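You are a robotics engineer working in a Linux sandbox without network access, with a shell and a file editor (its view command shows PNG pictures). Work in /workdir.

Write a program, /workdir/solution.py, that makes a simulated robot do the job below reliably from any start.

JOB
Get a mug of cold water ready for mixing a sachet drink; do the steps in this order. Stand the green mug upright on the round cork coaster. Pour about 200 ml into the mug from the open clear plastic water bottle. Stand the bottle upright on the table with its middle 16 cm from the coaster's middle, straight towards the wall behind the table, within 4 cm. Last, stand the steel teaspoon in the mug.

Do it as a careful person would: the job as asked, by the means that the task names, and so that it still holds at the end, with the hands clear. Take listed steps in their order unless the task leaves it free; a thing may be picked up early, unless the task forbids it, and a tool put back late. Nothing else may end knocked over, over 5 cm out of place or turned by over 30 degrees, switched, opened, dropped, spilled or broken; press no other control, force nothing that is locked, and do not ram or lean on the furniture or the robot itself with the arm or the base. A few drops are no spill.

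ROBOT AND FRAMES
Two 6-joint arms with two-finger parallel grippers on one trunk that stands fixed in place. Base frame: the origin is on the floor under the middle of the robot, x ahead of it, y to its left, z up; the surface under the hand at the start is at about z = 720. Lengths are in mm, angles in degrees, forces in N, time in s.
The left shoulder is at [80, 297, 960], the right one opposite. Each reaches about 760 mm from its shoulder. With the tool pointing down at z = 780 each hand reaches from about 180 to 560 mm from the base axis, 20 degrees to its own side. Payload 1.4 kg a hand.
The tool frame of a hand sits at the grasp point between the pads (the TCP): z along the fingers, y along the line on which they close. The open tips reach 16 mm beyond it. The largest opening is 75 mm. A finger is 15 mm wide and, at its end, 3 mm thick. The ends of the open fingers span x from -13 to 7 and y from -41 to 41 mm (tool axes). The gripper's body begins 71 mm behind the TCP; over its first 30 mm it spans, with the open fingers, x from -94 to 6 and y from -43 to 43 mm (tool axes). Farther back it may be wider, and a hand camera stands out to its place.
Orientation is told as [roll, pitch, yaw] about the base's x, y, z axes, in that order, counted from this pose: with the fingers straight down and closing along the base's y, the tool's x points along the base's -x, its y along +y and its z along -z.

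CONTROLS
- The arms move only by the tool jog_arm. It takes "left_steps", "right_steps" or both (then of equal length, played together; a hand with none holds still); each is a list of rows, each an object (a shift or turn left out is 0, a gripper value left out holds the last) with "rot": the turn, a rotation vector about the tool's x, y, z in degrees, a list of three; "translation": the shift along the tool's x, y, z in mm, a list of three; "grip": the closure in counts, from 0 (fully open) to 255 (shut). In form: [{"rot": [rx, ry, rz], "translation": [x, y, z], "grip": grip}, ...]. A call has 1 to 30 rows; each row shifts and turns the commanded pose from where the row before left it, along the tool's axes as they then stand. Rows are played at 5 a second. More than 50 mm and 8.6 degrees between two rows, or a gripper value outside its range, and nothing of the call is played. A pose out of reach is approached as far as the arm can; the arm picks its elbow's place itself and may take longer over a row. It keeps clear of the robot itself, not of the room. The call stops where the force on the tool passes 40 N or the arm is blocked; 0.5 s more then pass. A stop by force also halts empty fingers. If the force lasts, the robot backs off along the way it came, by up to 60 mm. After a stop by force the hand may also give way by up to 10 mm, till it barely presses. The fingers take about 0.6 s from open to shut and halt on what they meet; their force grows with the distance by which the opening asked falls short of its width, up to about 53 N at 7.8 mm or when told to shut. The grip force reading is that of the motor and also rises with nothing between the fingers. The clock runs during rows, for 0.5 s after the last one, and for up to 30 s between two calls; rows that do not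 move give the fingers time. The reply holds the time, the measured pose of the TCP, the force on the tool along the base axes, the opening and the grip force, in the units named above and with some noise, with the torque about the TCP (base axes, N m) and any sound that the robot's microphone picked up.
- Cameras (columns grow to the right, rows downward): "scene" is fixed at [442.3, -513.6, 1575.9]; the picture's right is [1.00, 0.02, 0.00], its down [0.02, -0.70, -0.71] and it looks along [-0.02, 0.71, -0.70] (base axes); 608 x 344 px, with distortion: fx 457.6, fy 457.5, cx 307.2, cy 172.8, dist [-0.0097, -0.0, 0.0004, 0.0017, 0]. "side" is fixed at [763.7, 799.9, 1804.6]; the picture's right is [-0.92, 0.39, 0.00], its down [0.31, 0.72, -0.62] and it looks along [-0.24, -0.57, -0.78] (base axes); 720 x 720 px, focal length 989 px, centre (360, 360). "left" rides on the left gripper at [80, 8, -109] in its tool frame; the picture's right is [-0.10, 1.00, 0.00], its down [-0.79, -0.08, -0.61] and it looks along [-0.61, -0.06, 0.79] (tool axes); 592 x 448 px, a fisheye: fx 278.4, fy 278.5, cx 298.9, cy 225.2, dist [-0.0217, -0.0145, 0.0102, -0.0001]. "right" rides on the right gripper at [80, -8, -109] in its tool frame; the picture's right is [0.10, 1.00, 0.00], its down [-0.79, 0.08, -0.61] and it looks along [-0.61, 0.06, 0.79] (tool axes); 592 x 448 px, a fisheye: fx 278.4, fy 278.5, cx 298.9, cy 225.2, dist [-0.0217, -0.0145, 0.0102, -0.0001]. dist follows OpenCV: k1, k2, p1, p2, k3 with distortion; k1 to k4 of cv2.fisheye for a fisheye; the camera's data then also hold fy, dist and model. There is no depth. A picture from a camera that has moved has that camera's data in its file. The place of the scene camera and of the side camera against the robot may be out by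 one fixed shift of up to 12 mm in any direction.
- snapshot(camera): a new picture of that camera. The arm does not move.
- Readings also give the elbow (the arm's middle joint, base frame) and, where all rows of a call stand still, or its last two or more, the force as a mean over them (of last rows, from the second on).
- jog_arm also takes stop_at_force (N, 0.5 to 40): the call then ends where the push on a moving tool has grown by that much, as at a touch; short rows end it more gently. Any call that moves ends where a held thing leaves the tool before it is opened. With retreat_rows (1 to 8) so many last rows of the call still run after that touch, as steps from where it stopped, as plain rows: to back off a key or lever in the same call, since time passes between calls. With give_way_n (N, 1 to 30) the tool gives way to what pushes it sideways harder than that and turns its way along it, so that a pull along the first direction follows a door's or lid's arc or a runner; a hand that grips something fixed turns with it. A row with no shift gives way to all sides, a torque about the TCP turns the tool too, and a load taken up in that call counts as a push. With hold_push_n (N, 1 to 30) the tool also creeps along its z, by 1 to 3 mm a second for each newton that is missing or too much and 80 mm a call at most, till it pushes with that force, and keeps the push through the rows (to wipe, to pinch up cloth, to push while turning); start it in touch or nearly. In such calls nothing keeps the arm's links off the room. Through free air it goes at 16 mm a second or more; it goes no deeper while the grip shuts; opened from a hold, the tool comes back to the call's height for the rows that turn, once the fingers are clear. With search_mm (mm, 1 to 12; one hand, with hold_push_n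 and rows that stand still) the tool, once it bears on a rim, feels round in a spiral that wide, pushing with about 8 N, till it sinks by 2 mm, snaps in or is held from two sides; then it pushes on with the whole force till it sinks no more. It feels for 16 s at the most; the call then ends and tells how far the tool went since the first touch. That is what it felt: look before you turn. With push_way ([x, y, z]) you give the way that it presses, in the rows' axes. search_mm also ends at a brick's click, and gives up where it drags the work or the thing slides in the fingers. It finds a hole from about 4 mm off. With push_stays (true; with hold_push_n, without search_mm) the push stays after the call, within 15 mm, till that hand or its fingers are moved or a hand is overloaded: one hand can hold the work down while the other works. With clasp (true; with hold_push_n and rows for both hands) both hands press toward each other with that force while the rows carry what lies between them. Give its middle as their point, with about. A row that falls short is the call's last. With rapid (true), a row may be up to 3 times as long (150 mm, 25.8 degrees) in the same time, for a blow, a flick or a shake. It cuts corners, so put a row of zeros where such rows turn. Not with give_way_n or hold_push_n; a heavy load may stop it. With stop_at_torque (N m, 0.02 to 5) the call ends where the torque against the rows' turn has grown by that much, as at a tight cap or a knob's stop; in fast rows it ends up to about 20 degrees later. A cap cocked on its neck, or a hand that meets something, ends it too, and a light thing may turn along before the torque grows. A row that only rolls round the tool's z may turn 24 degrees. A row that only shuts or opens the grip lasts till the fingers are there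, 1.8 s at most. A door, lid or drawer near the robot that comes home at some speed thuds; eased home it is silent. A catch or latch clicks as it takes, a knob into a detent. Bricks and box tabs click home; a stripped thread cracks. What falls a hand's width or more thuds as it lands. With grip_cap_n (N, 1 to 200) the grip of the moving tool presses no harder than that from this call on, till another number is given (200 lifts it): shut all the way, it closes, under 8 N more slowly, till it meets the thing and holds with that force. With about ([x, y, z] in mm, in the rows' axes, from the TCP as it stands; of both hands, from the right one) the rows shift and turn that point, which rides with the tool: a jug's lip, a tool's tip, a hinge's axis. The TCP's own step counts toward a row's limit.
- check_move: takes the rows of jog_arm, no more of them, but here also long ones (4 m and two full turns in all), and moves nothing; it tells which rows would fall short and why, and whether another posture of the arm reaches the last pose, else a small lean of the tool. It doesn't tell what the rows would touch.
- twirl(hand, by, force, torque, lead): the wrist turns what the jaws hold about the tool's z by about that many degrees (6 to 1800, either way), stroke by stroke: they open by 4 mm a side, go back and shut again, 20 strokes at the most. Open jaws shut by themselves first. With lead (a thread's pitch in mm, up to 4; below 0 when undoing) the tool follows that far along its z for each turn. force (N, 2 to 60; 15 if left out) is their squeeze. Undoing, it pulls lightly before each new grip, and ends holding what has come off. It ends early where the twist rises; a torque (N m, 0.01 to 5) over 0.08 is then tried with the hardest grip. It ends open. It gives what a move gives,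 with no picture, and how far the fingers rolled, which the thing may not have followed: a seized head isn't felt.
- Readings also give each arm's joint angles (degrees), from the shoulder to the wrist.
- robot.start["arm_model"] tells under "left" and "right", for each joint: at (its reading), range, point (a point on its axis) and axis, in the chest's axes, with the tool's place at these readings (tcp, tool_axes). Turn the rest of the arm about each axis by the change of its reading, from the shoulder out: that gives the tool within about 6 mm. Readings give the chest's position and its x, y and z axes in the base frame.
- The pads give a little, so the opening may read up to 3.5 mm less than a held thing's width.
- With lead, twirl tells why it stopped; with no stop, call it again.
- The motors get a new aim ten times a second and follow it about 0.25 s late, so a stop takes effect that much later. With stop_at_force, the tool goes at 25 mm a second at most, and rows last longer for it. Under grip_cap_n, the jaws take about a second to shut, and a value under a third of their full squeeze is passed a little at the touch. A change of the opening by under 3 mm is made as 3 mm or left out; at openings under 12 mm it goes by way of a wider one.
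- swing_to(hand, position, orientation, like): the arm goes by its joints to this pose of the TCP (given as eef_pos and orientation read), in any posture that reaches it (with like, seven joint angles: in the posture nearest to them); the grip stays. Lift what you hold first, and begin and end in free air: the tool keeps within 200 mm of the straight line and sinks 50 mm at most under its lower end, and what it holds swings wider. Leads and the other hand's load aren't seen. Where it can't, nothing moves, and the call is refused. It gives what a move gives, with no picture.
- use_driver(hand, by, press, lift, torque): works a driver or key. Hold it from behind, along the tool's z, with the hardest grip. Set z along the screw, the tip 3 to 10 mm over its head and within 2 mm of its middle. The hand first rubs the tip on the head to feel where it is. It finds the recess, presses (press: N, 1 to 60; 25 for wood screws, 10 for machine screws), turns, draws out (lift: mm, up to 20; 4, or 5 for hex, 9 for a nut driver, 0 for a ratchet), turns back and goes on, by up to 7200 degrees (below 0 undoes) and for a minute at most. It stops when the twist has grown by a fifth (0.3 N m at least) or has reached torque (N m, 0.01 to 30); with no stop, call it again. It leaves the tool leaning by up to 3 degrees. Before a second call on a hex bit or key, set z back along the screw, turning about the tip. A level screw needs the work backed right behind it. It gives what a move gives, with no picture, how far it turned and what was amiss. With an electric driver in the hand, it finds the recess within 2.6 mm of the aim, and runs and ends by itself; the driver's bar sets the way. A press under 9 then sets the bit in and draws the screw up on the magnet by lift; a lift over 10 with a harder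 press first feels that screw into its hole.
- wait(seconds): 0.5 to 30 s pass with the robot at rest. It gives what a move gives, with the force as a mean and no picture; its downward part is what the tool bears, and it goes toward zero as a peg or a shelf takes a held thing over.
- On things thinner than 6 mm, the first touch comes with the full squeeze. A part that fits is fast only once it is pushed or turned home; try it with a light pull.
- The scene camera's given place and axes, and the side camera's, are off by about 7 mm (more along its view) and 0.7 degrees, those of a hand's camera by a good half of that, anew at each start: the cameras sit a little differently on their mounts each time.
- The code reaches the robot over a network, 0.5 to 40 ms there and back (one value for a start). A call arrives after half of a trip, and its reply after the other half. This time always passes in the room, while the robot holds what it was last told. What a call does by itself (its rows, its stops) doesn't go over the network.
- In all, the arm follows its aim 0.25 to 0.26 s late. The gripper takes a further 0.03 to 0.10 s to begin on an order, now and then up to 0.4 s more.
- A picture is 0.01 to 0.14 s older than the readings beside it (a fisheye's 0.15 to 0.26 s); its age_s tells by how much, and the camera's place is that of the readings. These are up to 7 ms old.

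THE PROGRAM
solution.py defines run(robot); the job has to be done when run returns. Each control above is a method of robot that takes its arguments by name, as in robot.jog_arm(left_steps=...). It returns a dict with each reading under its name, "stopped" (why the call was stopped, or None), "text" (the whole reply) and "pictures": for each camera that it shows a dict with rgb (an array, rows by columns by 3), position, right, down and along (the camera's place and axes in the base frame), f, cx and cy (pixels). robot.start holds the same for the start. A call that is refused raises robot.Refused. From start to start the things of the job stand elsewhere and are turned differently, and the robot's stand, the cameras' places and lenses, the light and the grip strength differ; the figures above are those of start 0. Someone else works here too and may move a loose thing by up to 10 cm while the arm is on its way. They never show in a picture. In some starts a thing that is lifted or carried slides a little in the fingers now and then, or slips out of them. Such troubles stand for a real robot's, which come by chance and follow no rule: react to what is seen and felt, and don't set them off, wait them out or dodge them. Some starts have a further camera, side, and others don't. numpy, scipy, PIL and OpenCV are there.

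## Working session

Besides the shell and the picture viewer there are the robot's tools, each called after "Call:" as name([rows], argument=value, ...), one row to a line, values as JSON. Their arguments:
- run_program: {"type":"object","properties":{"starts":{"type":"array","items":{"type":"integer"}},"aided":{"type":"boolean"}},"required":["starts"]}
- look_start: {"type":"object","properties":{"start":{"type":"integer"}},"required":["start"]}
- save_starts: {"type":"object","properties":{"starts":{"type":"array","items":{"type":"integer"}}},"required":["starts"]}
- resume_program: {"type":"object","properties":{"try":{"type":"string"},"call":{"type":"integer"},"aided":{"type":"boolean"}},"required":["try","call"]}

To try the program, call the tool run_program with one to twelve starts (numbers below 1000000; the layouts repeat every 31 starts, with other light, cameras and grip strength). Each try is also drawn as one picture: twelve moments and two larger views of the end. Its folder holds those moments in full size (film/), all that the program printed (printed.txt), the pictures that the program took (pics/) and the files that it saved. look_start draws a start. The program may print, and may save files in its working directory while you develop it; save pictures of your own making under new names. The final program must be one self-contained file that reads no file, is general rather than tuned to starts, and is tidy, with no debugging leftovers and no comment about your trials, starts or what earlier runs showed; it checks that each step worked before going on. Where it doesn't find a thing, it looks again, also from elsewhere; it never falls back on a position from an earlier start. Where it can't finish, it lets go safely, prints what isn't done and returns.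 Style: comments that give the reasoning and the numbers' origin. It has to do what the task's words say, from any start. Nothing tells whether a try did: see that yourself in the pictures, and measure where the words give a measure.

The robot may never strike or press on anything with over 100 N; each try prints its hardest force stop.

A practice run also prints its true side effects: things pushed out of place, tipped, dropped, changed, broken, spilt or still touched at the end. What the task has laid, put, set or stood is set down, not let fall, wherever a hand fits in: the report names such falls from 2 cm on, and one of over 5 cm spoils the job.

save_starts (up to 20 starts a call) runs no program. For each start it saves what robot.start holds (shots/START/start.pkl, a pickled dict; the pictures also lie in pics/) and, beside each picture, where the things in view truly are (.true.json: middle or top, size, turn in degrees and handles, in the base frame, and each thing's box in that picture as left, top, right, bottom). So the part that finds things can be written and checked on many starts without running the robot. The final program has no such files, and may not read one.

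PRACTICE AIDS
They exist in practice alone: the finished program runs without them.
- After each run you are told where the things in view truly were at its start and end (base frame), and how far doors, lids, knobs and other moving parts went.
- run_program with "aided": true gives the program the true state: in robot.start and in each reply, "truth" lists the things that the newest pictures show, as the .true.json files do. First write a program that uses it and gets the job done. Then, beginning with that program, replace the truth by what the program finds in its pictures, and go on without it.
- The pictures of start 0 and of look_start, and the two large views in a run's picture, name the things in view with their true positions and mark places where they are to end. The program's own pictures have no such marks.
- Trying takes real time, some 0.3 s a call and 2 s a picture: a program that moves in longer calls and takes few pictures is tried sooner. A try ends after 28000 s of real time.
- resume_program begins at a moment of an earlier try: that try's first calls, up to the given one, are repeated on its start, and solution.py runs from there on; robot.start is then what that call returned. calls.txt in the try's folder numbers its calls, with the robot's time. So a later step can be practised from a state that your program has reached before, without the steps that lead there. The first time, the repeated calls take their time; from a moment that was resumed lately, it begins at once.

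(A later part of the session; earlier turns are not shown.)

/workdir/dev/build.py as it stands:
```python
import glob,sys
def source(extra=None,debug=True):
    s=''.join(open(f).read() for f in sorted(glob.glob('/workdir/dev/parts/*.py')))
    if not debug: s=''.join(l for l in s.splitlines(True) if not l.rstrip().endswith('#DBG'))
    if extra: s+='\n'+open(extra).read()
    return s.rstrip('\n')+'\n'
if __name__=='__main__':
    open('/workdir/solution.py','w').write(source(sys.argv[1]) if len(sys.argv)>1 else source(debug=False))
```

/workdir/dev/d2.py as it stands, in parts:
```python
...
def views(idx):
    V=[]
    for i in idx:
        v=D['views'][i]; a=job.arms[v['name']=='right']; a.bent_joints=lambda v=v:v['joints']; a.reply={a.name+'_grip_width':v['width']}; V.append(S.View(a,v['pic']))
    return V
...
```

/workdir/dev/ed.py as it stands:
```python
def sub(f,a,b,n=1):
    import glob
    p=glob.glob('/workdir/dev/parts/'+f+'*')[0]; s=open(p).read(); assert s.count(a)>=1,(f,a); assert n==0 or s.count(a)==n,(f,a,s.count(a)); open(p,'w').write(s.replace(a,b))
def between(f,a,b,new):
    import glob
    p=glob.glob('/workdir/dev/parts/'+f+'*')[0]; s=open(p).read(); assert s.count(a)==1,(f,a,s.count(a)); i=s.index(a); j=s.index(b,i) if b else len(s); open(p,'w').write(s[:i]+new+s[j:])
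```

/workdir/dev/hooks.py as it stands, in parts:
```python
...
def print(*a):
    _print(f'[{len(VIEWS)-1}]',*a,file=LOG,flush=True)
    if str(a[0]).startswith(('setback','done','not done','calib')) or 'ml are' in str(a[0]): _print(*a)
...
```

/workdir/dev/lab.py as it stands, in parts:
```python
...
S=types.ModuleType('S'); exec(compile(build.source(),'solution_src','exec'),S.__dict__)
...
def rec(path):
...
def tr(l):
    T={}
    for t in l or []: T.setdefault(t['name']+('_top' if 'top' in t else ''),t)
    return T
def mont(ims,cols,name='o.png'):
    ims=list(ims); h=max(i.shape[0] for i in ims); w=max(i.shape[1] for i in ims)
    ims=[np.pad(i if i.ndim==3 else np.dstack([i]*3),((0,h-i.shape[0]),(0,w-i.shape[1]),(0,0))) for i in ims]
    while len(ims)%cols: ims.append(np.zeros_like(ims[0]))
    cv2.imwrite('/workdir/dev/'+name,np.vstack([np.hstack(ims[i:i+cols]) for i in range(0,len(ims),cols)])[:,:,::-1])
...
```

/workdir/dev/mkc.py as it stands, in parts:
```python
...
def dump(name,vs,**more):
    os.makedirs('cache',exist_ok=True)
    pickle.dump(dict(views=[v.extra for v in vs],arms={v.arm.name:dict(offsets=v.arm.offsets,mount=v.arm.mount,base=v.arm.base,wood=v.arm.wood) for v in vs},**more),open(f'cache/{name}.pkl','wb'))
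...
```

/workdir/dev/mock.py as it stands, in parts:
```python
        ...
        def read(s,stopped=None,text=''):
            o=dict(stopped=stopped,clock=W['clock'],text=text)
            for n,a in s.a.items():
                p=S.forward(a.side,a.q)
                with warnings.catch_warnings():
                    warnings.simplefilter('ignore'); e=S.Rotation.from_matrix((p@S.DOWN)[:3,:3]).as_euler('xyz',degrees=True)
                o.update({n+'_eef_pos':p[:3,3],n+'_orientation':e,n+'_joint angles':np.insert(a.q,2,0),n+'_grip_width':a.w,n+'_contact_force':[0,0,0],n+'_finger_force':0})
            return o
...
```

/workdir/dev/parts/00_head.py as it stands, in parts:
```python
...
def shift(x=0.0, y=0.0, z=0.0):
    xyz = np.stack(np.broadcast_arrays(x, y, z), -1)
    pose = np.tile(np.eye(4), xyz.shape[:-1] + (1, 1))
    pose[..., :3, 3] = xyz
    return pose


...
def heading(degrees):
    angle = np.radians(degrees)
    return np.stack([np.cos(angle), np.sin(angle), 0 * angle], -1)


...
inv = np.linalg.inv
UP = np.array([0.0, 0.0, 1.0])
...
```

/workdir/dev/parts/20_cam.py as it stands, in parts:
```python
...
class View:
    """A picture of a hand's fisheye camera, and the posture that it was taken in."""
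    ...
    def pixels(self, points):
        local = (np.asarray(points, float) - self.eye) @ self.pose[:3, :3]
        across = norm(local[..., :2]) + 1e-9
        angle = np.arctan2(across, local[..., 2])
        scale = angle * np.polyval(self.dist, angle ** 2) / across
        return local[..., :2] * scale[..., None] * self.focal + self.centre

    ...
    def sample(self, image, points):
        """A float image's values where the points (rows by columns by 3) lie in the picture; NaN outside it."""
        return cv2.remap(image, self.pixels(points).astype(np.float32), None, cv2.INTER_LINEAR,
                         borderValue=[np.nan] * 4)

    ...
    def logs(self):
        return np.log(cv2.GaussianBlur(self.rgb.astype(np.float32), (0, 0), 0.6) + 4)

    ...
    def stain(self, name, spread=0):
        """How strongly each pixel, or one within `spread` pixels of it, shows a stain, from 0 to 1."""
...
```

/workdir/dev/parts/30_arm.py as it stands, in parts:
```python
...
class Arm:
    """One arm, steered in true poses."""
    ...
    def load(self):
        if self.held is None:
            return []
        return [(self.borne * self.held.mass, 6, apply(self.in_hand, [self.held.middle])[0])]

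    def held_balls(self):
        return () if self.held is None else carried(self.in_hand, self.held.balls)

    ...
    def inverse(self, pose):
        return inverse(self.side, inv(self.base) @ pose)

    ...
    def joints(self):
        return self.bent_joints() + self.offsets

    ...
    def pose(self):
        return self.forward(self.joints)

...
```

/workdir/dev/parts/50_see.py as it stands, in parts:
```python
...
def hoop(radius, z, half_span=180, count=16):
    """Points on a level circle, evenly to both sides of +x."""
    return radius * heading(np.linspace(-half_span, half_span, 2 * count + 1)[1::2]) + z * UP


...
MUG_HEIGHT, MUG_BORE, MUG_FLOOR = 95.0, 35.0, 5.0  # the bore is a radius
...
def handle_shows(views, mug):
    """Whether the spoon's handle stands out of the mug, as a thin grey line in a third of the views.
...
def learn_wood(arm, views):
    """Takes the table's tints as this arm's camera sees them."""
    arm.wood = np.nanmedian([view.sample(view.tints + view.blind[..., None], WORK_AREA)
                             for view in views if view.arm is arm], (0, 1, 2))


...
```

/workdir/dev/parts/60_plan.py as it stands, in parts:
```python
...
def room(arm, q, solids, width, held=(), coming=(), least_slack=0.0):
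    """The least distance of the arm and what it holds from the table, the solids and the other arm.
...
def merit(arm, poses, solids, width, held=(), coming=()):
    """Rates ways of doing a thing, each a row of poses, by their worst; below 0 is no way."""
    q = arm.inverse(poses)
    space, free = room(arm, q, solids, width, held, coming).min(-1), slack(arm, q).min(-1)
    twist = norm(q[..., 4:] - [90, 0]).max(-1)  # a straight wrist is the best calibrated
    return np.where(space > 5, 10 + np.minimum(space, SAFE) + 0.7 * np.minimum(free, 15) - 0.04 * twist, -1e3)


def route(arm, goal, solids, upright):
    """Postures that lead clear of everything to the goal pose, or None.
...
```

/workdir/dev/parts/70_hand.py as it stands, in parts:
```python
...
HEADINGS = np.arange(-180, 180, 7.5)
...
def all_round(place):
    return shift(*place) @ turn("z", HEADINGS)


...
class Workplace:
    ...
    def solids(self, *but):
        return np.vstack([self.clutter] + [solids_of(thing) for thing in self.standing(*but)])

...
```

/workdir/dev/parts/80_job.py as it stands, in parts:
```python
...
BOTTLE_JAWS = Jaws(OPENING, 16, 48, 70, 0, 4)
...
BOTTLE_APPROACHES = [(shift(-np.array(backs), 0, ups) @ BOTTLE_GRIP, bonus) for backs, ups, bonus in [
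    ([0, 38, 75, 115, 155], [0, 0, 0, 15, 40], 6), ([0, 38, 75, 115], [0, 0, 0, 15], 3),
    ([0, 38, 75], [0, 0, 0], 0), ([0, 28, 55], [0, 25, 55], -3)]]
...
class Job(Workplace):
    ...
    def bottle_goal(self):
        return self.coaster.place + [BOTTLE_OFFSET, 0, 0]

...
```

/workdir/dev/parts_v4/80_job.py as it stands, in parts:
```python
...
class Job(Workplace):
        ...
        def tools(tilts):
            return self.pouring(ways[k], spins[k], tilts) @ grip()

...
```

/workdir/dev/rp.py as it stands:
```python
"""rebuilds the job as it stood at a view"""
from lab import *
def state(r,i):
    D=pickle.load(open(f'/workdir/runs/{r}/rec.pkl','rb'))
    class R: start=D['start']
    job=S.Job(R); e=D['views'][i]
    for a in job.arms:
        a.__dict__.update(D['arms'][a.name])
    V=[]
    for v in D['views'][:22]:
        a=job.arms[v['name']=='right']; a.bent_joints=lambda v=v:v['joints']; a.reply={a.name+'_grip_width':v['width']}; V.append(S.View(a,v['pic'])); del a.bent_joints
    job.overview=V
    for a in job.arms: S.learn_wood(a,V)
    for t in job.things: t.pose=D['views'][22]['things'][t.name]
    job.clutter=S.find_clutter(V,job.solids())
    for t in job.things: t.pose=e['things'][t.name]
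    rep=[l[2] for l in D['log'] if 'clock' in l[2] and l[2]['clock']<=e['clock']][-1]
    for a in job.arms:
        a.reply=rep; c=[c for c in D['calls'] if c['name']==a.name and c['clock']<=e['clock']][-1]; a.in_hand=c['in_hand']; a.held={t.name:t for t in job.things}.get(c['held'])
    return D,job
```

```bash
cd /workdir/dev; grep -vE "spot (coaster|mug|bottle) . (3|6|22|20|11) |step" ../runs/026_start45/log.txt | sed -n '5,200p' | grep -vE "^\[(8[3-9]|9[0-9]|10[0-7])\]" | cut -c1-110 | head -130
```

```text
[21] mug right 50 1 [20. 61. 66.  4. 82. -7.] [ 0.1 -0.8 -0.6]
[22]   spot mug r 1 [ 4.1  4.6 -1.5] 114 0.68
[23]   spot mug r 1 [-2.4 -0.7  2. ] 114 0.58
[23]   at grasp [-3.6 -0.4 -1.6] [-1.4 -0.6 -0.1]
[23]   closed 6.5 55.1
[23]   in grip [ 4.8 -1.2  1.7]
[23] setback: the right hand has lost its hold
[23] == sort_out 158 43
[23] == look_round 164 44
[29]   spot spoon l 6 [ 0.1 -0.7  0. ] -123 0.68
[29] == place_mug 198 46
[29] mug right 50 1 [19. 64. 61.  6. 82. -7.] [ 0.3 -0.7 -0.6]
[30]   spot mug r 1 [ 3.9  6.9 -3.5] 4 0.58
[31]   spot mug r 1 [-2.  -5.6  3.5] -145 0.6
[31]   at grasp [-1.2  0.4 -0.8] [ 8.8  3.9 -1.6]
[31]   closed 7.0 55.0
[31]   in grip [ 1.7 -1.6  2.2]
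[31] watch 165 [-248.4   66.5  312.4] 66
[32]   spot coaster l 1 [-2.5 -0.5  0. ] 0 0.4
[32]   down [9.6 9.5 6.3] [-0.9 -1.6  4.5]
[32]   down [11.3 10.2  8.2] [-0.3 -0.2  2.4]
[32] == look_round 251 48
[38]   spot spoon l 6 [0. 0. 0.] -123 0.7
[38] == pour_water 290 51
[38] bottle right 46 4 [  9.  31. 152. -58.  44. -26.] [ 0.5  0.8 -0.4]
[39]   spot bottle r 1 [2.5 3.  1. ] 0 0.41
[40]   spot bottle r 1 [ 1.  -1.5  1.5] 0 0.39
[41]   spot bottle r 1 [-1.5  1.5 -0.5] 0 0.31
[42]   spot bottle r 1 [ 0.5 -2.   0.5] 0 0.42
[43]   spot bottle r 1 [-1.5  0.5 -1. ] 0 0.51
[43]   at grasp [-0.3 -0.1  0.4] [-0.2 -0.4 -3. ]
[43]   closed 57.7 12.2
[43]   in grip [ 2.8  0.9 -1.1]
[45]   hold [ 0.2 -0.2  0.2 -0.1] 0.98 57.7
[45] pour 105.0 -45.0 34
[45] watch 135 [-181.8  181.8  401.4] 99
[46]   spot mug l 1 [ 2.  -2.1  0. ] 100 0.56
[47]   spot mug l 1 [-1.2  0.8  0. ] 100 0.54
[47]   tilt 0.0 6.9 water 0
[48]   hold [ 11.4 -12.7 -32.9   0. ] 0.14 61.6
[48] setback: the bottle's label is not to be made out
[48] == sort_out 370 60
[48] == look_round 370 60
[51]   spot spoon l 3 [-0.3 -0.2  0. ] -123 0.67
[51] == pour_water 388 61
[52]   hold [ 11.   -9.1   0.7 -12. ] 0.14 56.7
[52] setback: the bottle's label is not to be made out
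[52] == sort_out 390 61
[53]   hold [ 32.8   5.7   2.1 -10.6] 0.79 56.9
[53]   down [ 0.1  9.4 -1. ] [-2.5 -0.4  3.9]
[53]   down [ 0.5 10.5  0.2] [ 0.4 -0.3  0.9]
[53] == look_round 414 62
[75]   spot spoon l 22 [0.3 0.4 0. ] -123 0.79
[75] == pour_water 502 70
[75] bottle right 43 3 [ 11.  31. 152. -60.  46. -24.] [ 0.5  0.8 -0.4]
[76]   spot bottle r 1 [ 4.5 -0.5  2. ] 0 0.37
[77]   spot bottle r 1 [-2.  -0.5 -0.5] 0 0.32
[78]   spot bottle r 1 [-1.   3.5  1. ] 0 0.4
[79]   spot bottle r 1 [ 0.  -0.5  0. ] 0 0.52
[79]   at grasp [-0.1 -0.1 -0.1] [ 0.3 -0.9  4.3]
[79]   closed 56.9 11.6
[79]   in grip [ 0.6  0.8 -0. ]
[81]   hold [ 0. -0.  0. -0.] 0.98 56.9
[81] pour 135.0 -45.0 34
[81] watch 120 [-86.8 150.3 301.8] 104
[82]   spot mug l 1 [ 1.5 -2.6  0. ] 100 0.51
[108]   spot mug l 1 [-0.1  0.5  1. ] 100 0.52
[108]   tilt 0.0 1.7 water 198
[108] 198 ml are in the mug
[108] == stand_bottle 673 92
[109]   hold [ 6.3  2.3 -1.6 -0.5] 0.93 56.9
[110]   hold [ 6.3  2.3 -1.5 -0.5] 0.94 56.9
[110]   down [6.8 6.3 5.7] [-3.4 -3.1  3.1]
[110]   down [8.  6.  6.7] [-2.6 -1.3  3.2]
[110] == look_round 698 94
[116]   spot spoon l 6 [0.4 1.1 0. ] -123 0.71
[116] == stand_spoon 732 97
[116] spoon left 24 1 [-5. 70. 53. 51. 85. 52.] [-0.   0.1 -1. ]
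[117]   spot spoon l 1 [-0.7 -0.5  0. ] -124 0.95
[118]   spot spoon l 1 [0.6 0.8 0. ] -124 0.86
[118]   at grasp [-0.1 -0.4 -0.6] [-0.3 -0.7  3.4]
[118]   closed 7.3 55.0
[118]   in grip [ 2.5  3.6 -0.7]
[118] setback: the left hand has lost its hold
[118] == sort_out 759 99
[118] == look_round 764 99
[124]   spot spoon r 6 [31.8 37.5  0. ] -117 0.71
[124] == stand_spoon 798 102
[124] == shift_spoon 798 102
[124] spoon left 33 1 [  0.  68.  54.  49. 106.  63.] [-0.3  0.  -1. ]
[125]   spot spoon l 1 [0.4 0.9 0. ] -117 0.86
[126]   spot spoon l 1 [2.  2.7 0. ] -117 0.85
[126]   at grasp [-6.2 -5.7 -3.1] [-13.1   0.8   2.2]
[126]   closed 1.6 55.2
[126]   in grip [6.9 6.6 3.5]
[126]   down [0.6 0.7 3.1] [2.3 0.9 4.6]
[126]   down [1.  0.7 3.9] [ 5.5 -0.8  1.2]
[126] == look_round 846 104
[132]   spot spoon r 6 [32.5  2.6  0. ] 67 0.47
[132]   spot spoon r 6 [32.5  2.8  0. ] 67 0.46
[132]   spot spoon r 6 [-0.1  0.2  0. ] 67 0.46
[132]   handle 0.09
[132] setback: the spoon is not to be seen
[132] == sort_out 881 108
[132] == look_round 881 108
[138]   spot spoon r 6 [33.1  3.   0. ] 67 0.46
[138]   spot spoon r 6 [32.7  2.7  0. ] 67 0.46
[138]   spot spoon r 6 [0. 0. 0.] 67 0.46
[138]   handle 0.08
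[138] setback: the spoon is not to be seen
[138] == sort_out 914 112
[138] == look_round 914 112
[160]   spot spoon r 22 [33.1  3.   0. ] 67 0.65
[160] == stand_spoon 1002 119
[160] spoon left 32 1 [ 21.  65.  69.  45. 110. -92.] [ 0.3 -0.  -0.9]
[161]   spot spoon l 1 [-1.8 -0.   0. ] 68 0.94
[162]   spot spoon l 1 [0. 0. 0.] 68 0.92
[162]   at grasp [0.7 3.4 0.4] [ 3.3 -3.   2.9]
[162]   closed 6.8 54.8
[162]   in grip [-1.  -3.  -1.7]
[162] watch -75 [  74.  -276.1  260. ] 99
[163]   spot mug r 1 [-1.5  4.3  0. ] -58 0.47
[163]   dipped [0.8 0.8 4.9]
[163] == look_round 1067 122
[185]   spot spoon r 22 [0. 0. 0.] -84 0.24
[185]   handle 0.05
[185] setback: the spoon is not to be seen
[185] == sort_out 1160 132
[185] == look_round 1160 132
[207]   spot spoon r 22 [ 0.3 -1.6  0. ] -63 0.29
```

View /workdir/runs/026_start45/film.png

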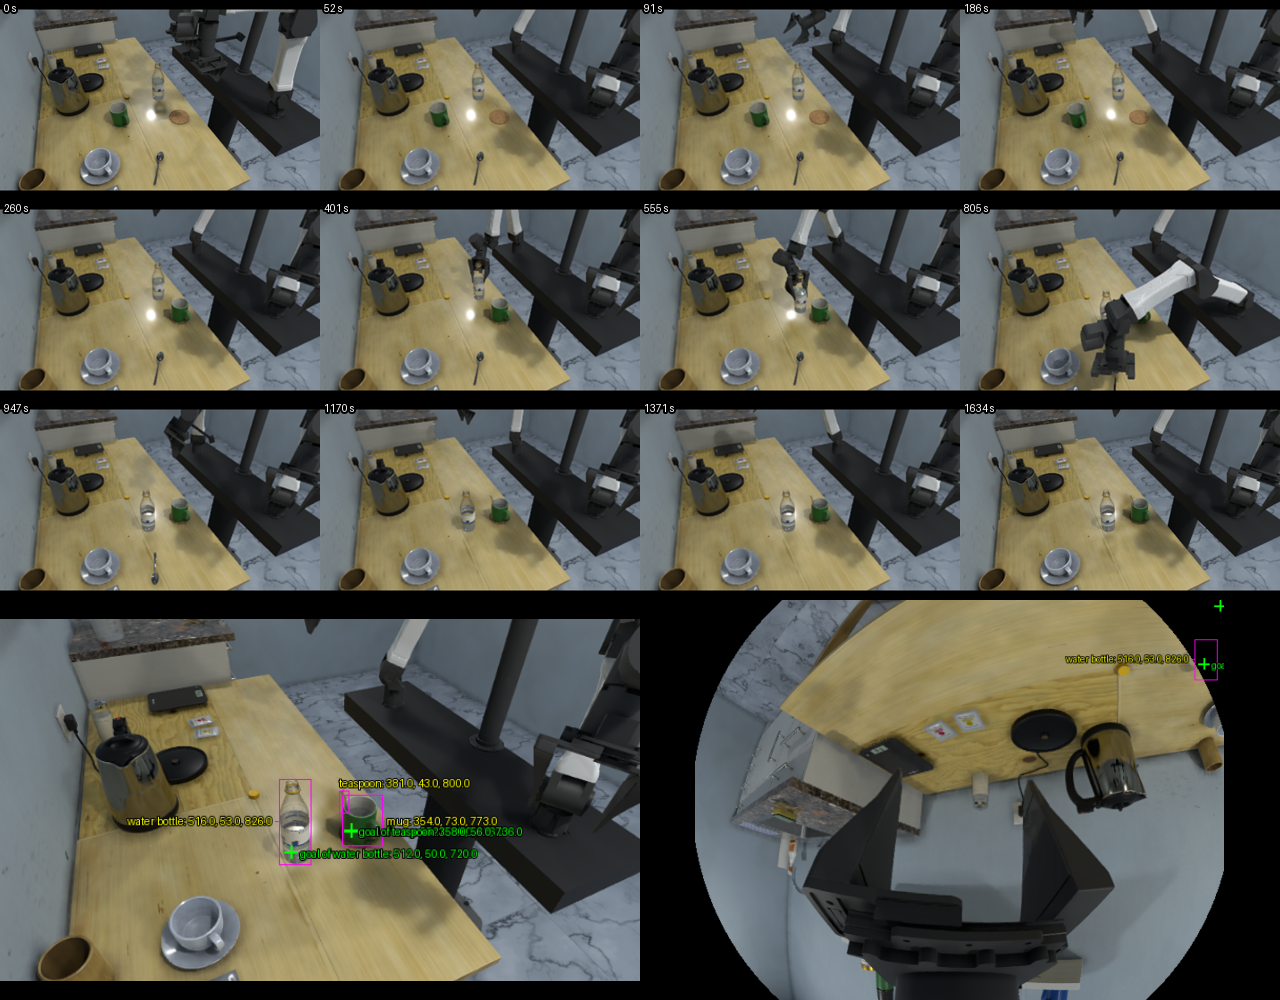

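```bash
cd /workdir/dev; cat > hv.py <<'EOF'
from lab import *
def some(r,idx):
    D=pickle.load(open(f'/workdir/runs/{r}/rec.pkl','rb')); arms={}
    for n,a in D['arms'].items():
        o=S.Arm.__new__(S.Arm); o.base=np.eye(4); o.held=None; o.__dict__.update(a); o.name=n; o.side=1 if n=='left' else -1; arms[n]=o
    def mk(v):
        a=arms[v['name']]; a.bent_joints=lambda v=v:v['joints']; a.reply={a.name+'_grip_width':v['width']}; w=S.View(a,v['pic']); w.extra=v; w.truth=tr(v['truth']); return w
    V=[mk(v) for v in D['views'][:22]]
    for a in arms.values(): S.learn_wood(a,V)
    things=D['things']; n=len(D['views'])
    return things,[mk(D['views'][i]) for i in (idx(n) if callable(idx) else idx)]
if __name__=='__main__':
    T,V=some(sys.argv[1],eval(sys.argv[2])); ims=[]
    for v in V:
        u=v.pixels(T['mug'][:3,3]+95*UP).round().astype(int).clip(0,[591,447]); h=50
        im=np.pad(v.rgb,((h,h),(h,h),(0,0)))[u[1]:u[1]+2*h,u[0]:u[0]+2*h]; ims.append(cv2.resize(im,(210,210),interpolation=cv2.INTER_CUBIC))
    mont(ims,6)
EOF
python hv.py 026_start45 "range(164,186)"
```

```text
(no output)
```

View /workdir/dev/o.png

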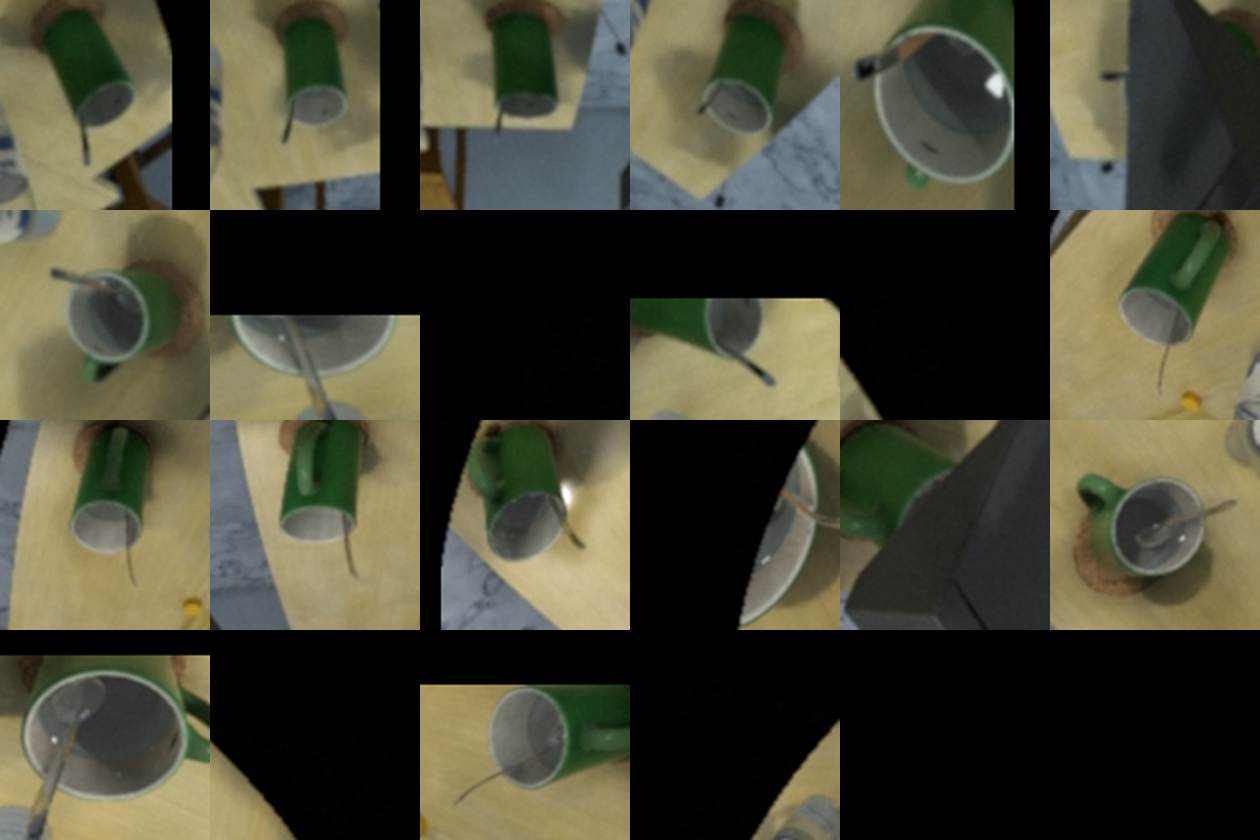

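```bash
cd /workdir/dev; cat > hb.py <<'EOF'
from lab import *
import itertools,warnings; warnings.simplefilter('ignore')
def sets(r):
    D=pickle.load(open(f'/workdir/runs/{r}/rec.pkl','rb')); arms={}
    for n,a in D['arms'].items():
        o=S.Arm.__new__(S.Arm); o.base=np.eye(4); o.held=None; o.__dict__.update(a); o.name=n; o.side=1 if n=='left' else -1; arms[n]=o
    def mk(v):
        a=arms[v['name']]; a.bent_joints=lambda v=v:v['joints']; a.reply={a.name+'_grip_width':v['width']}; w=S.View(a,v['pic']); return w
    V=[mk(v) for v in D['views'][:22]]
    for a in arms.values(): S.learn_wood(a,V)
    del V
    G=[[i for i,_ in g] for k,g in itertools.groupby(enumerate(D['views']),lambda x:x[1]['tag']) if k=='look_round']
    for g in G:
        if len(g)>22: g=g[:22]
        if len(g) not in (6,22): continue
        e=D['views'][g[-1]]; m=(D['views'][g[-1]+1]['things'] if g[-1]+1<len(D['views']) else D['things'])['mug']
        sp=[tr(D['views'][i]['truth']).get('teaspoon') for i in g]; sp=[s for s in sp if s]
        pos=bool(sp and sp[-1]['centre'][2]>770)
        yield pos,m[:3,3],[mk(D['views'][i]) for i in g]
        if len(g)==22: yield pos,m[:3,3],[mk(D['views'][g[i]]) for i in (2,7,9,13,18,20)]
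def scores(view,place,kind):
    way, lean, z = np.meshgrid(np.arange(0, 360, 4), np.radians(np.arange(15, 36, 3)), np.arange(8, 40, 3))
    points = place + heading(way) * (33 + z * np.tan(lean))[..., None] + (MUG_HEIGHT + z)[..., None] * UP
    k=np.ones((9,9))
    grey=cv2.morphologyEx(np.nan_to_num(view.stain("grey")), cv2.MORPH_TOPHAT, k)
    dark=cv2.morphologyEx(np.ascontiguousarray(view.logs[...,0]), cv2.MORPH_BLACKHAT, k)
    out=[]
    for thin in (grey,(2*dark).clip(0,1),np.maximum(grey,(2*dark).clip(0,1))):
        thin=thin.copy(); cv2.fillConvexPoly(thin, view.pixels(place + hoop(44, MUG_HEIGHT)).astype(np.int32), 0)
        along = view.sample(cv2.dilate(thin, np.ones((3, 3)))+view.blind, points.reshape(-1, z.shape[-1], 3))
        out.append(along.astype(np.float16))
    return out
if __name__=='__main__':
    for r in sys.argv[1:]:
        pickle.dump([(pos,np.array([scores(v,m,0) for v in V])) for pos,m,V in sets(r)],open(f'cache/h_{r}.pkl','wb'))
EOF
for r in $(cd ../runs; ls -d 017_start{0,7,12,13} 024* 025_start{37,40,42} 026*); do python hb.py $r; done
cat > hb2.py <<'EOF'
import pickle,glob,numpy as np,warnings; warnings.simplefilter('ignore')
R={}
for f in sorted(glob.glob('cache/h_0*.pkl')):
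    for pos,A in pickle.load(open(f,'rb')):
        A=A.astype(float); n=len(A)
        for k,kn in enumerate(('grey','dark','both')):
            a=A[:,k]; m=np.median(np.nan_to_num(a),2); seen=np.isfinite(a).mean(2)>0.7
            F={'third':np.sort(m,0)[-n//3].max(),'sixth':np.sort(m,0)[-max(n//6,2)].max(),'meanseen':((m*seen).sum(0)/np.maximum(seen.sum(0),3)).max()}
            for fn,v in F.items(): R.setdefault((kn,fn,n),{True:[],False:[]})[pos].append((round(v,2),f[8:-4]))
for k,v in sorted(R.items()): print(k,'pos',[(float(a),b[8:]) for a,b in sorted(v[True])[:4]],'neg',[(float(a),b[8:]) for a,b in sorted(v[False])[-3:]])
EOF
python hb2.py
```

```text
('both', 'meanseen', 6) pos [(0.34, 't50'), (0.35, 't40'), (0.41, 't46'), (0.48, 't42')] neg [(0.47, 't28'), (0.48, 't49'), (0.51, 't7')]
('both', 'meanseen', 22) pos [(0.59, 't45')] neg [(0.21, 't45'), (0.24, 't46'), (0.28, 't46')]
('both', 'sixth', 6) pos [(0.94, 't42'), (0.96, 't45'), (0.96, 't46'), (0.96, 't49')] neg [(0.99, 't50'), (1.0, 't45'), (1.0, 't50')]
('both', 'sixth', 22) pos [(1.0, 't45')] neg [(0.66, 't45'), (0.66, 't46'), (0.72, 't46')]
('both', 'third', 6) pos [(0.94, 't42'), (0.96, 't45'), (0.96, 't46'), (0.96, 't49')] neg [(0.99, 't50'), (1.0, 't45'), (1.0, 't50')]
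('both', 'third', 22) pos [(0.63, 't45')] neg [(0.05, 't45'), (0.14, 't46'), (0.18, 't46')]
('dark', 'meanseen', 6) pos [(0.33, 't40'), (0.34, 't50'), (0.41, 't46'), (0.41, 't49')] neg [(0.46, 't49'), (0.47, 't28'), (0.48, 't49')]
('dark', 'meanseen', 22) pos [(0.57, 't45')] neg [(0.2, 't45'), (0.22, 't46'), (0.22, 't46')]
('dark', 'sixth', 6) pos [(0.81, 't49'), (0.86, 't12'), (0.88, 't40'), (0.88, 't42')] neg [(0.99, 't50'), (1.0, 't45'), (1.0, 't50')]
('dark', 'sixth', 22) pos [(1.0, 't45')] neg [(0.61, 't46'), (0.66, 't45'), (0.7, 't46')]
('dark', 'third', 6) pos [(0.81, 't49'), (0.86, 't12'), (0.88, 't40'), (0.88, 't42')] neg [(0.99, 't50'), (1.0, 't45'), (1.0, 't50')]
('dark', 'third', 22) pos [(0.63, 't45')] neg [(0.05, 't45'), (0.11, 't46'), (0.14, 't46')]
('grey', 'meanseen', 6) pos [(0.14, 't45'), (0.24, 't40'), (0.27, 't46'), (0.31, 't50')] neg [(0.27, 't7'), (0.39, 't7'), (0.4, 't7')]
('grey', 'meanseen', 22) pos [(0.11, 't45')] neg [(0.05, 't45'), (0.1, 't46'), (0.12, 't46')]
('grey', 'sixth', 6) pos [(0.24, 't45'), (0.5, 't46'), (0.66, 't40'), (0.72, 't0')] neg [(0.4, 't28'), (0.82, 't7'), (0.85, 't7')]
('grey', 'sixth', 22) pos [(0.24, 't45')] neg [(0.1, 't45'), (0.23, 't46'), (0.35, 't46')]
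('grey', 'third', 6) pos [(0.24, 't45'), (0.5, 't46'), (0.66, 't40'), (0.72, 't0')] neg [(0.4, 't28'), (0.82, 't7'), (0.85, 't7')]
('grey', 'third', 22) pos [(0.05, 't45')] neg [(0.0, 't45'), (0.0, 't46'), (0.0, 't46')]
```

```bash
cd /workdir/dev; python - <<'EOF'
s=open('hb.py').read()
a=s.index("    k=np.ones((9,9))"); b=s.index("    return out")
s=s[:a]+'''    out=[]
    for n in (5,7,9):
        k=np.ones((n,n))
        grey=cv2.morphologyEx(np.nan_to_num(view.stain("grey")), cv2.MORPH_TOPHAT, k)
        dark=cv2.morphologyEx(np.ascontiguousarray(view.logs[...,0]), cv2.MORPH_BLACKHAT, k)
        thin=cv2.dilate(np.maximum(grey,(2*dark).clip(0,1)),np.ones((3,3)))+view.blind
        thin[view.stain("green",2)>0.5]=np.nan
        cv2.fillConvexPoly(thin, view.pixels(place + hoop(44, MUG_HEIGHT)).astype(np.int32), np.nan)
        out.append(view.sample(thin, points.reshape(-1, z.shape[-1], 3)).astype(np.float16))
'''+s[b:]
open('hb.py','w').write(s)
EOF
for r in $(cd ../runs; ls -d 017_start{0,7,12,13} 024* 025_start{37,40,42} 026*); do python hb.py $r; done
cat > hb2.py <<'EOF'
import pickle,glob,numpy as np,warnings; warnings.simplefilter('ignore')
R={}
for f in sorted(glob.glob('cache/h_0*.pkl')):
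    for j,(pos,A) in enumerate(pickle.load(open(f,'rb'))):
        A=A.astype(float); n=len(A)
        for k,kn in enumerate(('5','7','9')):
            a=A[:,k]; seen=np.isfinite(a).mean(2)>0.5; m=np.nan_to_num(np.nanpercentile(a,30,axis=2))*seen; m5=np.median(np.nan_to_num(a),2)
            F={'third':np.sort(m5,0)[-n//3].max(),'mean30':(m.sum(0)/np.maximum(seen.sum(0),n/2)).max(),'mean50':(m5.sum(0)/np.maximum(seen.sum(0),n/2)).max(),'plain':m5.mean(0).max()}
            for fn,v in F.items(): R.setdefault((kn,fn),{True:[],False:[]})[pos].append((round(v,2),f[8:-4]+f'.{j}/{n}'))
for k,v in sorted(R.items()): print(k,'pos',' '.join(f'{a}:{b[9:]}' for a,b in sorted(v[True])[:4]),'  neg',' '.join(f'{a}:{b[9:]}' for a,b in sorted(v[False])[-5:]))
EOF
python hb2.py
```

```text
('5', 'mean30') pos 0.34:12.4/6 0.35:49.3/6 0.36:40.2/6 0.4:50.2/6   neg 0.35:40.0/6 0.36:40.1/6 0.36:46.0/6 0.37:46.2/6 0.43:45.0/6
('5', 'mean50') pos 0.35:49.3/6 0.41:40.2/6 0.41:42.2/6 0.41:50.2/6   neg 0.36:46.5/6 0.37:46.0/6 0.38:46.2/6 0.4:40.1/6 0.48:45.0/6
('5', 'plain') pos 0.19:49.3/6 0.2:40.2/6 0.21:42.2/6 0.21:50.2/6   neg 0.22:7.0/6 0.24:28.0/6 0.24:45.0/6 0.25:28.1/6 0.26:7.1/6
('5', 'third') pos 0.41:45.8/22 0.51:40.2/6 0.53:49.3/6 0.55:42.2/6   neg 0.44:28.1/6 0.49:49.0/6 0.53:45.0/6 0.54:7.0/6 0.6:7.1/6
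('7', 'mean30') pos 0.52:46.6/6 0.55:12.4/6 0.56:49.3/6 0.57:0.2/6   neg 0.38:46.5/6 0.4:7.2/6 0.4:49.0/6 0.41:7.1/6 0.48:45.0/6
('7', 'mean50') pos 0.54:46.6/6 0.55:49.3/6 0.59:50.2/6 0.6:12.4/6   neg 0.43:7.1/6 0.44:28.1/6 0.45:40.1/6 0.51:49.0/6 0.54:45.0/6
('7', 'plain') pos 0.27:46.6/6 0.28:49.3/6 0.29:50.2/6 0.31:40.2/6   neg 0.29:42.1/6 0.32:7.0/6 0.36:7.1/6 0.36:28.0/6 0.4:28.1/6
('7', 'third') pos 0.52:45.8/22 0.62:46.6/6 0.8:12.4/6 0.82:42.2/6   neg 0.67:28.0/6 0.69:45.0/6 0.81:7.0/6 0.82:7.1/6 0.92:28.1/6
('9', 'mean30') pos 0.53:46.6/6 0.62:0.2/6 0.63:40.2/6 0.63:50.2/6   neg 0.4:7.0/6 0.44:7.1/6 0.45:7.2/6 0.46:49.0/6 0.57:45.0/6
('9', 'mean50') pos 0.54:46.6/6 0.64:50.2/6 0.65:49.3/6 0.67:40.2/6   neg 0.5:7.2/6 0.5:40.0/6 0.52:49.0/6 0.53:28.1/6 0.65:45.0/6
('9', 'plain') pos 0.27:46.6/6 0.32:50.2/6 0.33:40.2/6 0.33:49.3/6   neg 0.34:45.0/6 0.35:7.0/6 0.39:7.1/6 0.42:28.0/6 0.45:28.1/6
('9', 'third') pos 0.62:45.8/22 0.62:46.6/6 0.91:50.2/6 0.94:42.2/6   neg 0.71:28.0/6 0.89:7.0/6 0.91:7.1/6 0.98:28.1/6 1.0:45.0/6
```

```bash
cd /workdir/dev; python - <<'EOF'
from ed import *
between('50','def handle_shows','class Label','''def handle_shows(views, mug):
    """Whether the spoon's handle stands out of the mug, as a thin grey or dark line in a third of many views.

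    It leans on the rim by 15 to 35 degrees and ends 40 mm higher.
    """
    way, lean, z = np.meshgrid(np.arange(0, 360, 4), np.radians(np.arange(15, 36, 3)), np.arange(8, 40, 3))
    points = mug.place + heading(way) * (33 + z * np.tan(lean))[..., None] + (MUG_HEIGHT + z)[..., None] * UP
    scores = []
    for view in views:
        thin = np.maximum(*(cv2.morphologyEx(image, cv2.MORPH_TOPHAT, np.ones((9, 9)))
                            for image in (np.nan_to_num(view.stain("grey")), -2 * view.logs[..., 0])))
        cv2.fillConvexPoly(thin, view.pixels(mug.place + hoop(44, MUG_HEIGHT)).astype(np.int32), 0)  # the rim is thin too
        along = view.sample(cv2.dilate(thin, np.ones((3, 3))) + view.blind, points.reshape(-1, z.shape[-1], 3))
        scores.append(np.median(np.nan_to_num(along), 1))
    print("  handle", np.sort(scores, 0)[-len(views) // 3].max().round(2))  #DBG
    return np.sort(scores, 0)[-len(views) // 3].max() > 0.35  # an empty mug gives 0.25 at most, a spoon 0.5 or more


''')
EOF
cat > hb3.py <<'EOF'
from hv import *
class M: pass
for r in sys.argv[1:]:
    D=pickle.load(open(f'/workdir/runs/{r}/rec.pkl','rb')); m=M(); m.place=D['views'][22]['things']['mug'][:3,3]; del D
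    T,V=some(r,range(22)); print(r,end=''); handle_shows(V,m)
    if r=='026_start45':
        m.place=T['mug'][:3,3]; T,V=some(r,range(164,186)); print('pos',end=''); handle_shows(V,m)
EOF
for r in $(cd ../runs; ls -d 017_start{0,7,12,13} 024* 025_start{37,40,42} 026*); do python hb3.py $r; done 2>&1 | paste -s
```

```text
017_start0  handle 0.15	017_start12  handle 0.53	017_start13  handle 0.27	017_start7  handle 0.27	024_start16  handle 0.09	024_start24  handle 0.18	024_start28  handle 0.15	024_start5  handle 0.46	025_start37  handle 0.27	025_start40  handle 0.12	025_start42  handle 0.12	026_start45  handle 0.28	pos  handle 0.62	026_start46  handle 0.13	026_start49  handle 0.38	026_start50  handle 0.08
```

```bash
cd /workdir/dev; grep -vE "spot (coaster|mug|bottle) . (3|6|22|20|11) " ../runs/026_start46/log.txt | sed -n '/ml are/,$p' | cut -c1-120; cat > d1.py <<'EOF'
from rp import *
D,job=state('026_start46',69); arm=job.arms[1]; print(job.clutter[job.clutter[:,0]<760].round()); arm.jaws=BOTTLE_JAWS
for k,(st,b) in enumerate(BOTTLE_APPROACHES[:1]):
    arm.retreat=inv(st[0])@st[2]
    poses=all_round(job.bottle_goal()); tools=poses@inv(arm.in_hand); above=shift(z=22)@tools; solids=job.solids()
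    a=merit(arm,np.stack([tools,tools@arm.retreat],1),solids,75); b=merit(arm,above[:,None],solids,arm.width,arm.held_balls())
    print(k,[(h,round(x),round(y)) for h,x,y in zip(HEADINGS.tolist(),a,b) if max(x,y)>0])
for j in np.flatnonzero(b>0): print(HEADINGS[j],arm.inverse(above[j]).round(),route(arm,above[j],solids,True) is not None)
print(arm.joints,room(arm,arm.joints[None],solids,arm.width,arm.held_balls()), arm.pose@arm.in_hand)
EOF
python d1.py
```

```text
[68] 196 ml are in the mug
[68] == stand_bottle 395 68
[69]   hold [ 3.6  0.9 -6.6  2.1] 0.9 57.6
[69] setback: no clear way for the right hand
[69] == sort_out 398 69
[69] == look_round 398 69
[71]   spot coaster l 2 [0.  1.5 0. ] 0 0.29
[71]   spot mug l 2 [ 0.1 -1.5  0. ] 172 0.64
[71]   spot spoon l 2 [-1.4 -0.4  0. ] 17 0.85
[71] == stand_bottle 409 70
[72]   hold [ 3.7  0.7 -6.3  1.8] 0.9 57.6
[72] setback: no clear way for the right hand
[72] == sort_out 411 71
[73]   hold [ 3.8  0.6 -5.8 -1.2] 0.91 57.7
[73]   down [ 1.5  3.  -1.3] [-2.8 -2.3  2.6]
[73]   down [ 1.9  4.1 -0.6] [-0.1  0.   2.9]
[73] == look_round 433 72
[95]   spot spoon l 22 [-0.1  0.5  0. ] 16 0.84
[95] == stand_bottle 522 80
[95] bottle right 43 4 [ 39.  43. 119. -48.  71.  -8.] [ 0.5  0.8 -0.4]
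[96]   spot bottle r 1 [ 4.5  3.  -2.5] 0 0.47
[97]   spot bottle r 1 [-1.  -1.5 -1. ] 0 0.56
[98]   spot bottle r 1 [0.  1.  0.5] 0 0.56
[99]   spot bottle r 1 [-1.  0.  0.] 0 0.58
[100]   spot bottle r 1 [-1.  1.  0.] 0 0.59
[100]   at grasp [-0.4  0.3  0.2] [-1.8 -2.4  2.2]
[100]   closed 57.9 12.3
[100]   in grip [-0.3 -0.6 -0.7]
[102]   hold [ 0.1 -0.1  0.2  0.1] 0.95 57.1
[103]   hold [ 0.3 -0.3  1.   0.3] 0.9 57.1
[103]   down [ 7.4  5.2 19.1] [-2.4 -3.  -0.1]
[103]   down [ 1.3 -0.1  3.9] [ 7.2  6.8 -2.6]
[103] == look_round 587 84
[125]   spot spoon l 22 [-0.1  0.5  0. ] 17 0.84
[125] == stand_spoon 678 94
[125] spoon left 26 1 [ -2.  27. 149. -31.  92.  17.] [ 0.6 -0.1 -0.8]
[126]   spot spoon l 1 [3.2 1.9 0. ] 17 0.87
[127]   spot spoon l 1 [ 1.8 -2.   0. ] 17 0.61
[127]   at grasp [ 3.4  2.2 -3.9] [-15.9  -0.6  31.4]
[127] setback: the left arm was stopped: stopped in row 1 (left hand): the force on the tool passed its limit at 40 N (t
[127] == sort_out 709 95
[127] == look_round 716 96
[133]   spot spoon r 6 [  7.2 -22.    0. ] 2 0.57
[133] == stand_spoon 749 98
[133] spoon left 28 1 [ -0.  28. 146. -27.  91.   2.] [ 0.6 -0.  -0.8]
[134]   spot spoon l 1 [ 2.  -0.4  0. ] 3 0.66
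[135]   spot spoon l 1 [2.5 0.  0. ] 2 0.39
[135]   at grasp [-2.6  0.5  3.2] [-10.2  -1.6  20.8]
[135]   closed 5.9 50.2
[135]   in grip [10.7 -0.6 -9.2]
[135] watch -105 [ -60.5 -225.9  230. ] 104
[136]   spot mug r 1 [-1.   4.8 -3. ] 168 0.74
[136]   dipped [-1.  -0.8  0.9]
[136] == look_round 810 102
[142]   spot spoon l 6 [0. 0. 0.] 96 0.17
[142]   handle 0.5
[142] done: the mug is 4 mm off the coaster's middle, the bottle 8 mm off its place
[142] end 106
[[ 730. -430.  106.  779.]
 [ 755.  180.   83.  810.]
 [ 740.  300.   43.  748.]
 [ 630. -600.   28.  736.]
 [ 580. -600.   23.  735.]
 [ 545. -200.   22.  743.]
 [ 600. -575.   18.  750.]]
0 []
[ 38.31  48.8   88.39 -12.1   58.68 -20.25] [24.99] [[  0.97  -0.26  -0.   488.31]
 [  0.26   0.97  -0.01 128.78]
 [  0.     0.01   1.   749.4 ]
 [  0.     0.     0.     1.  ]]
```

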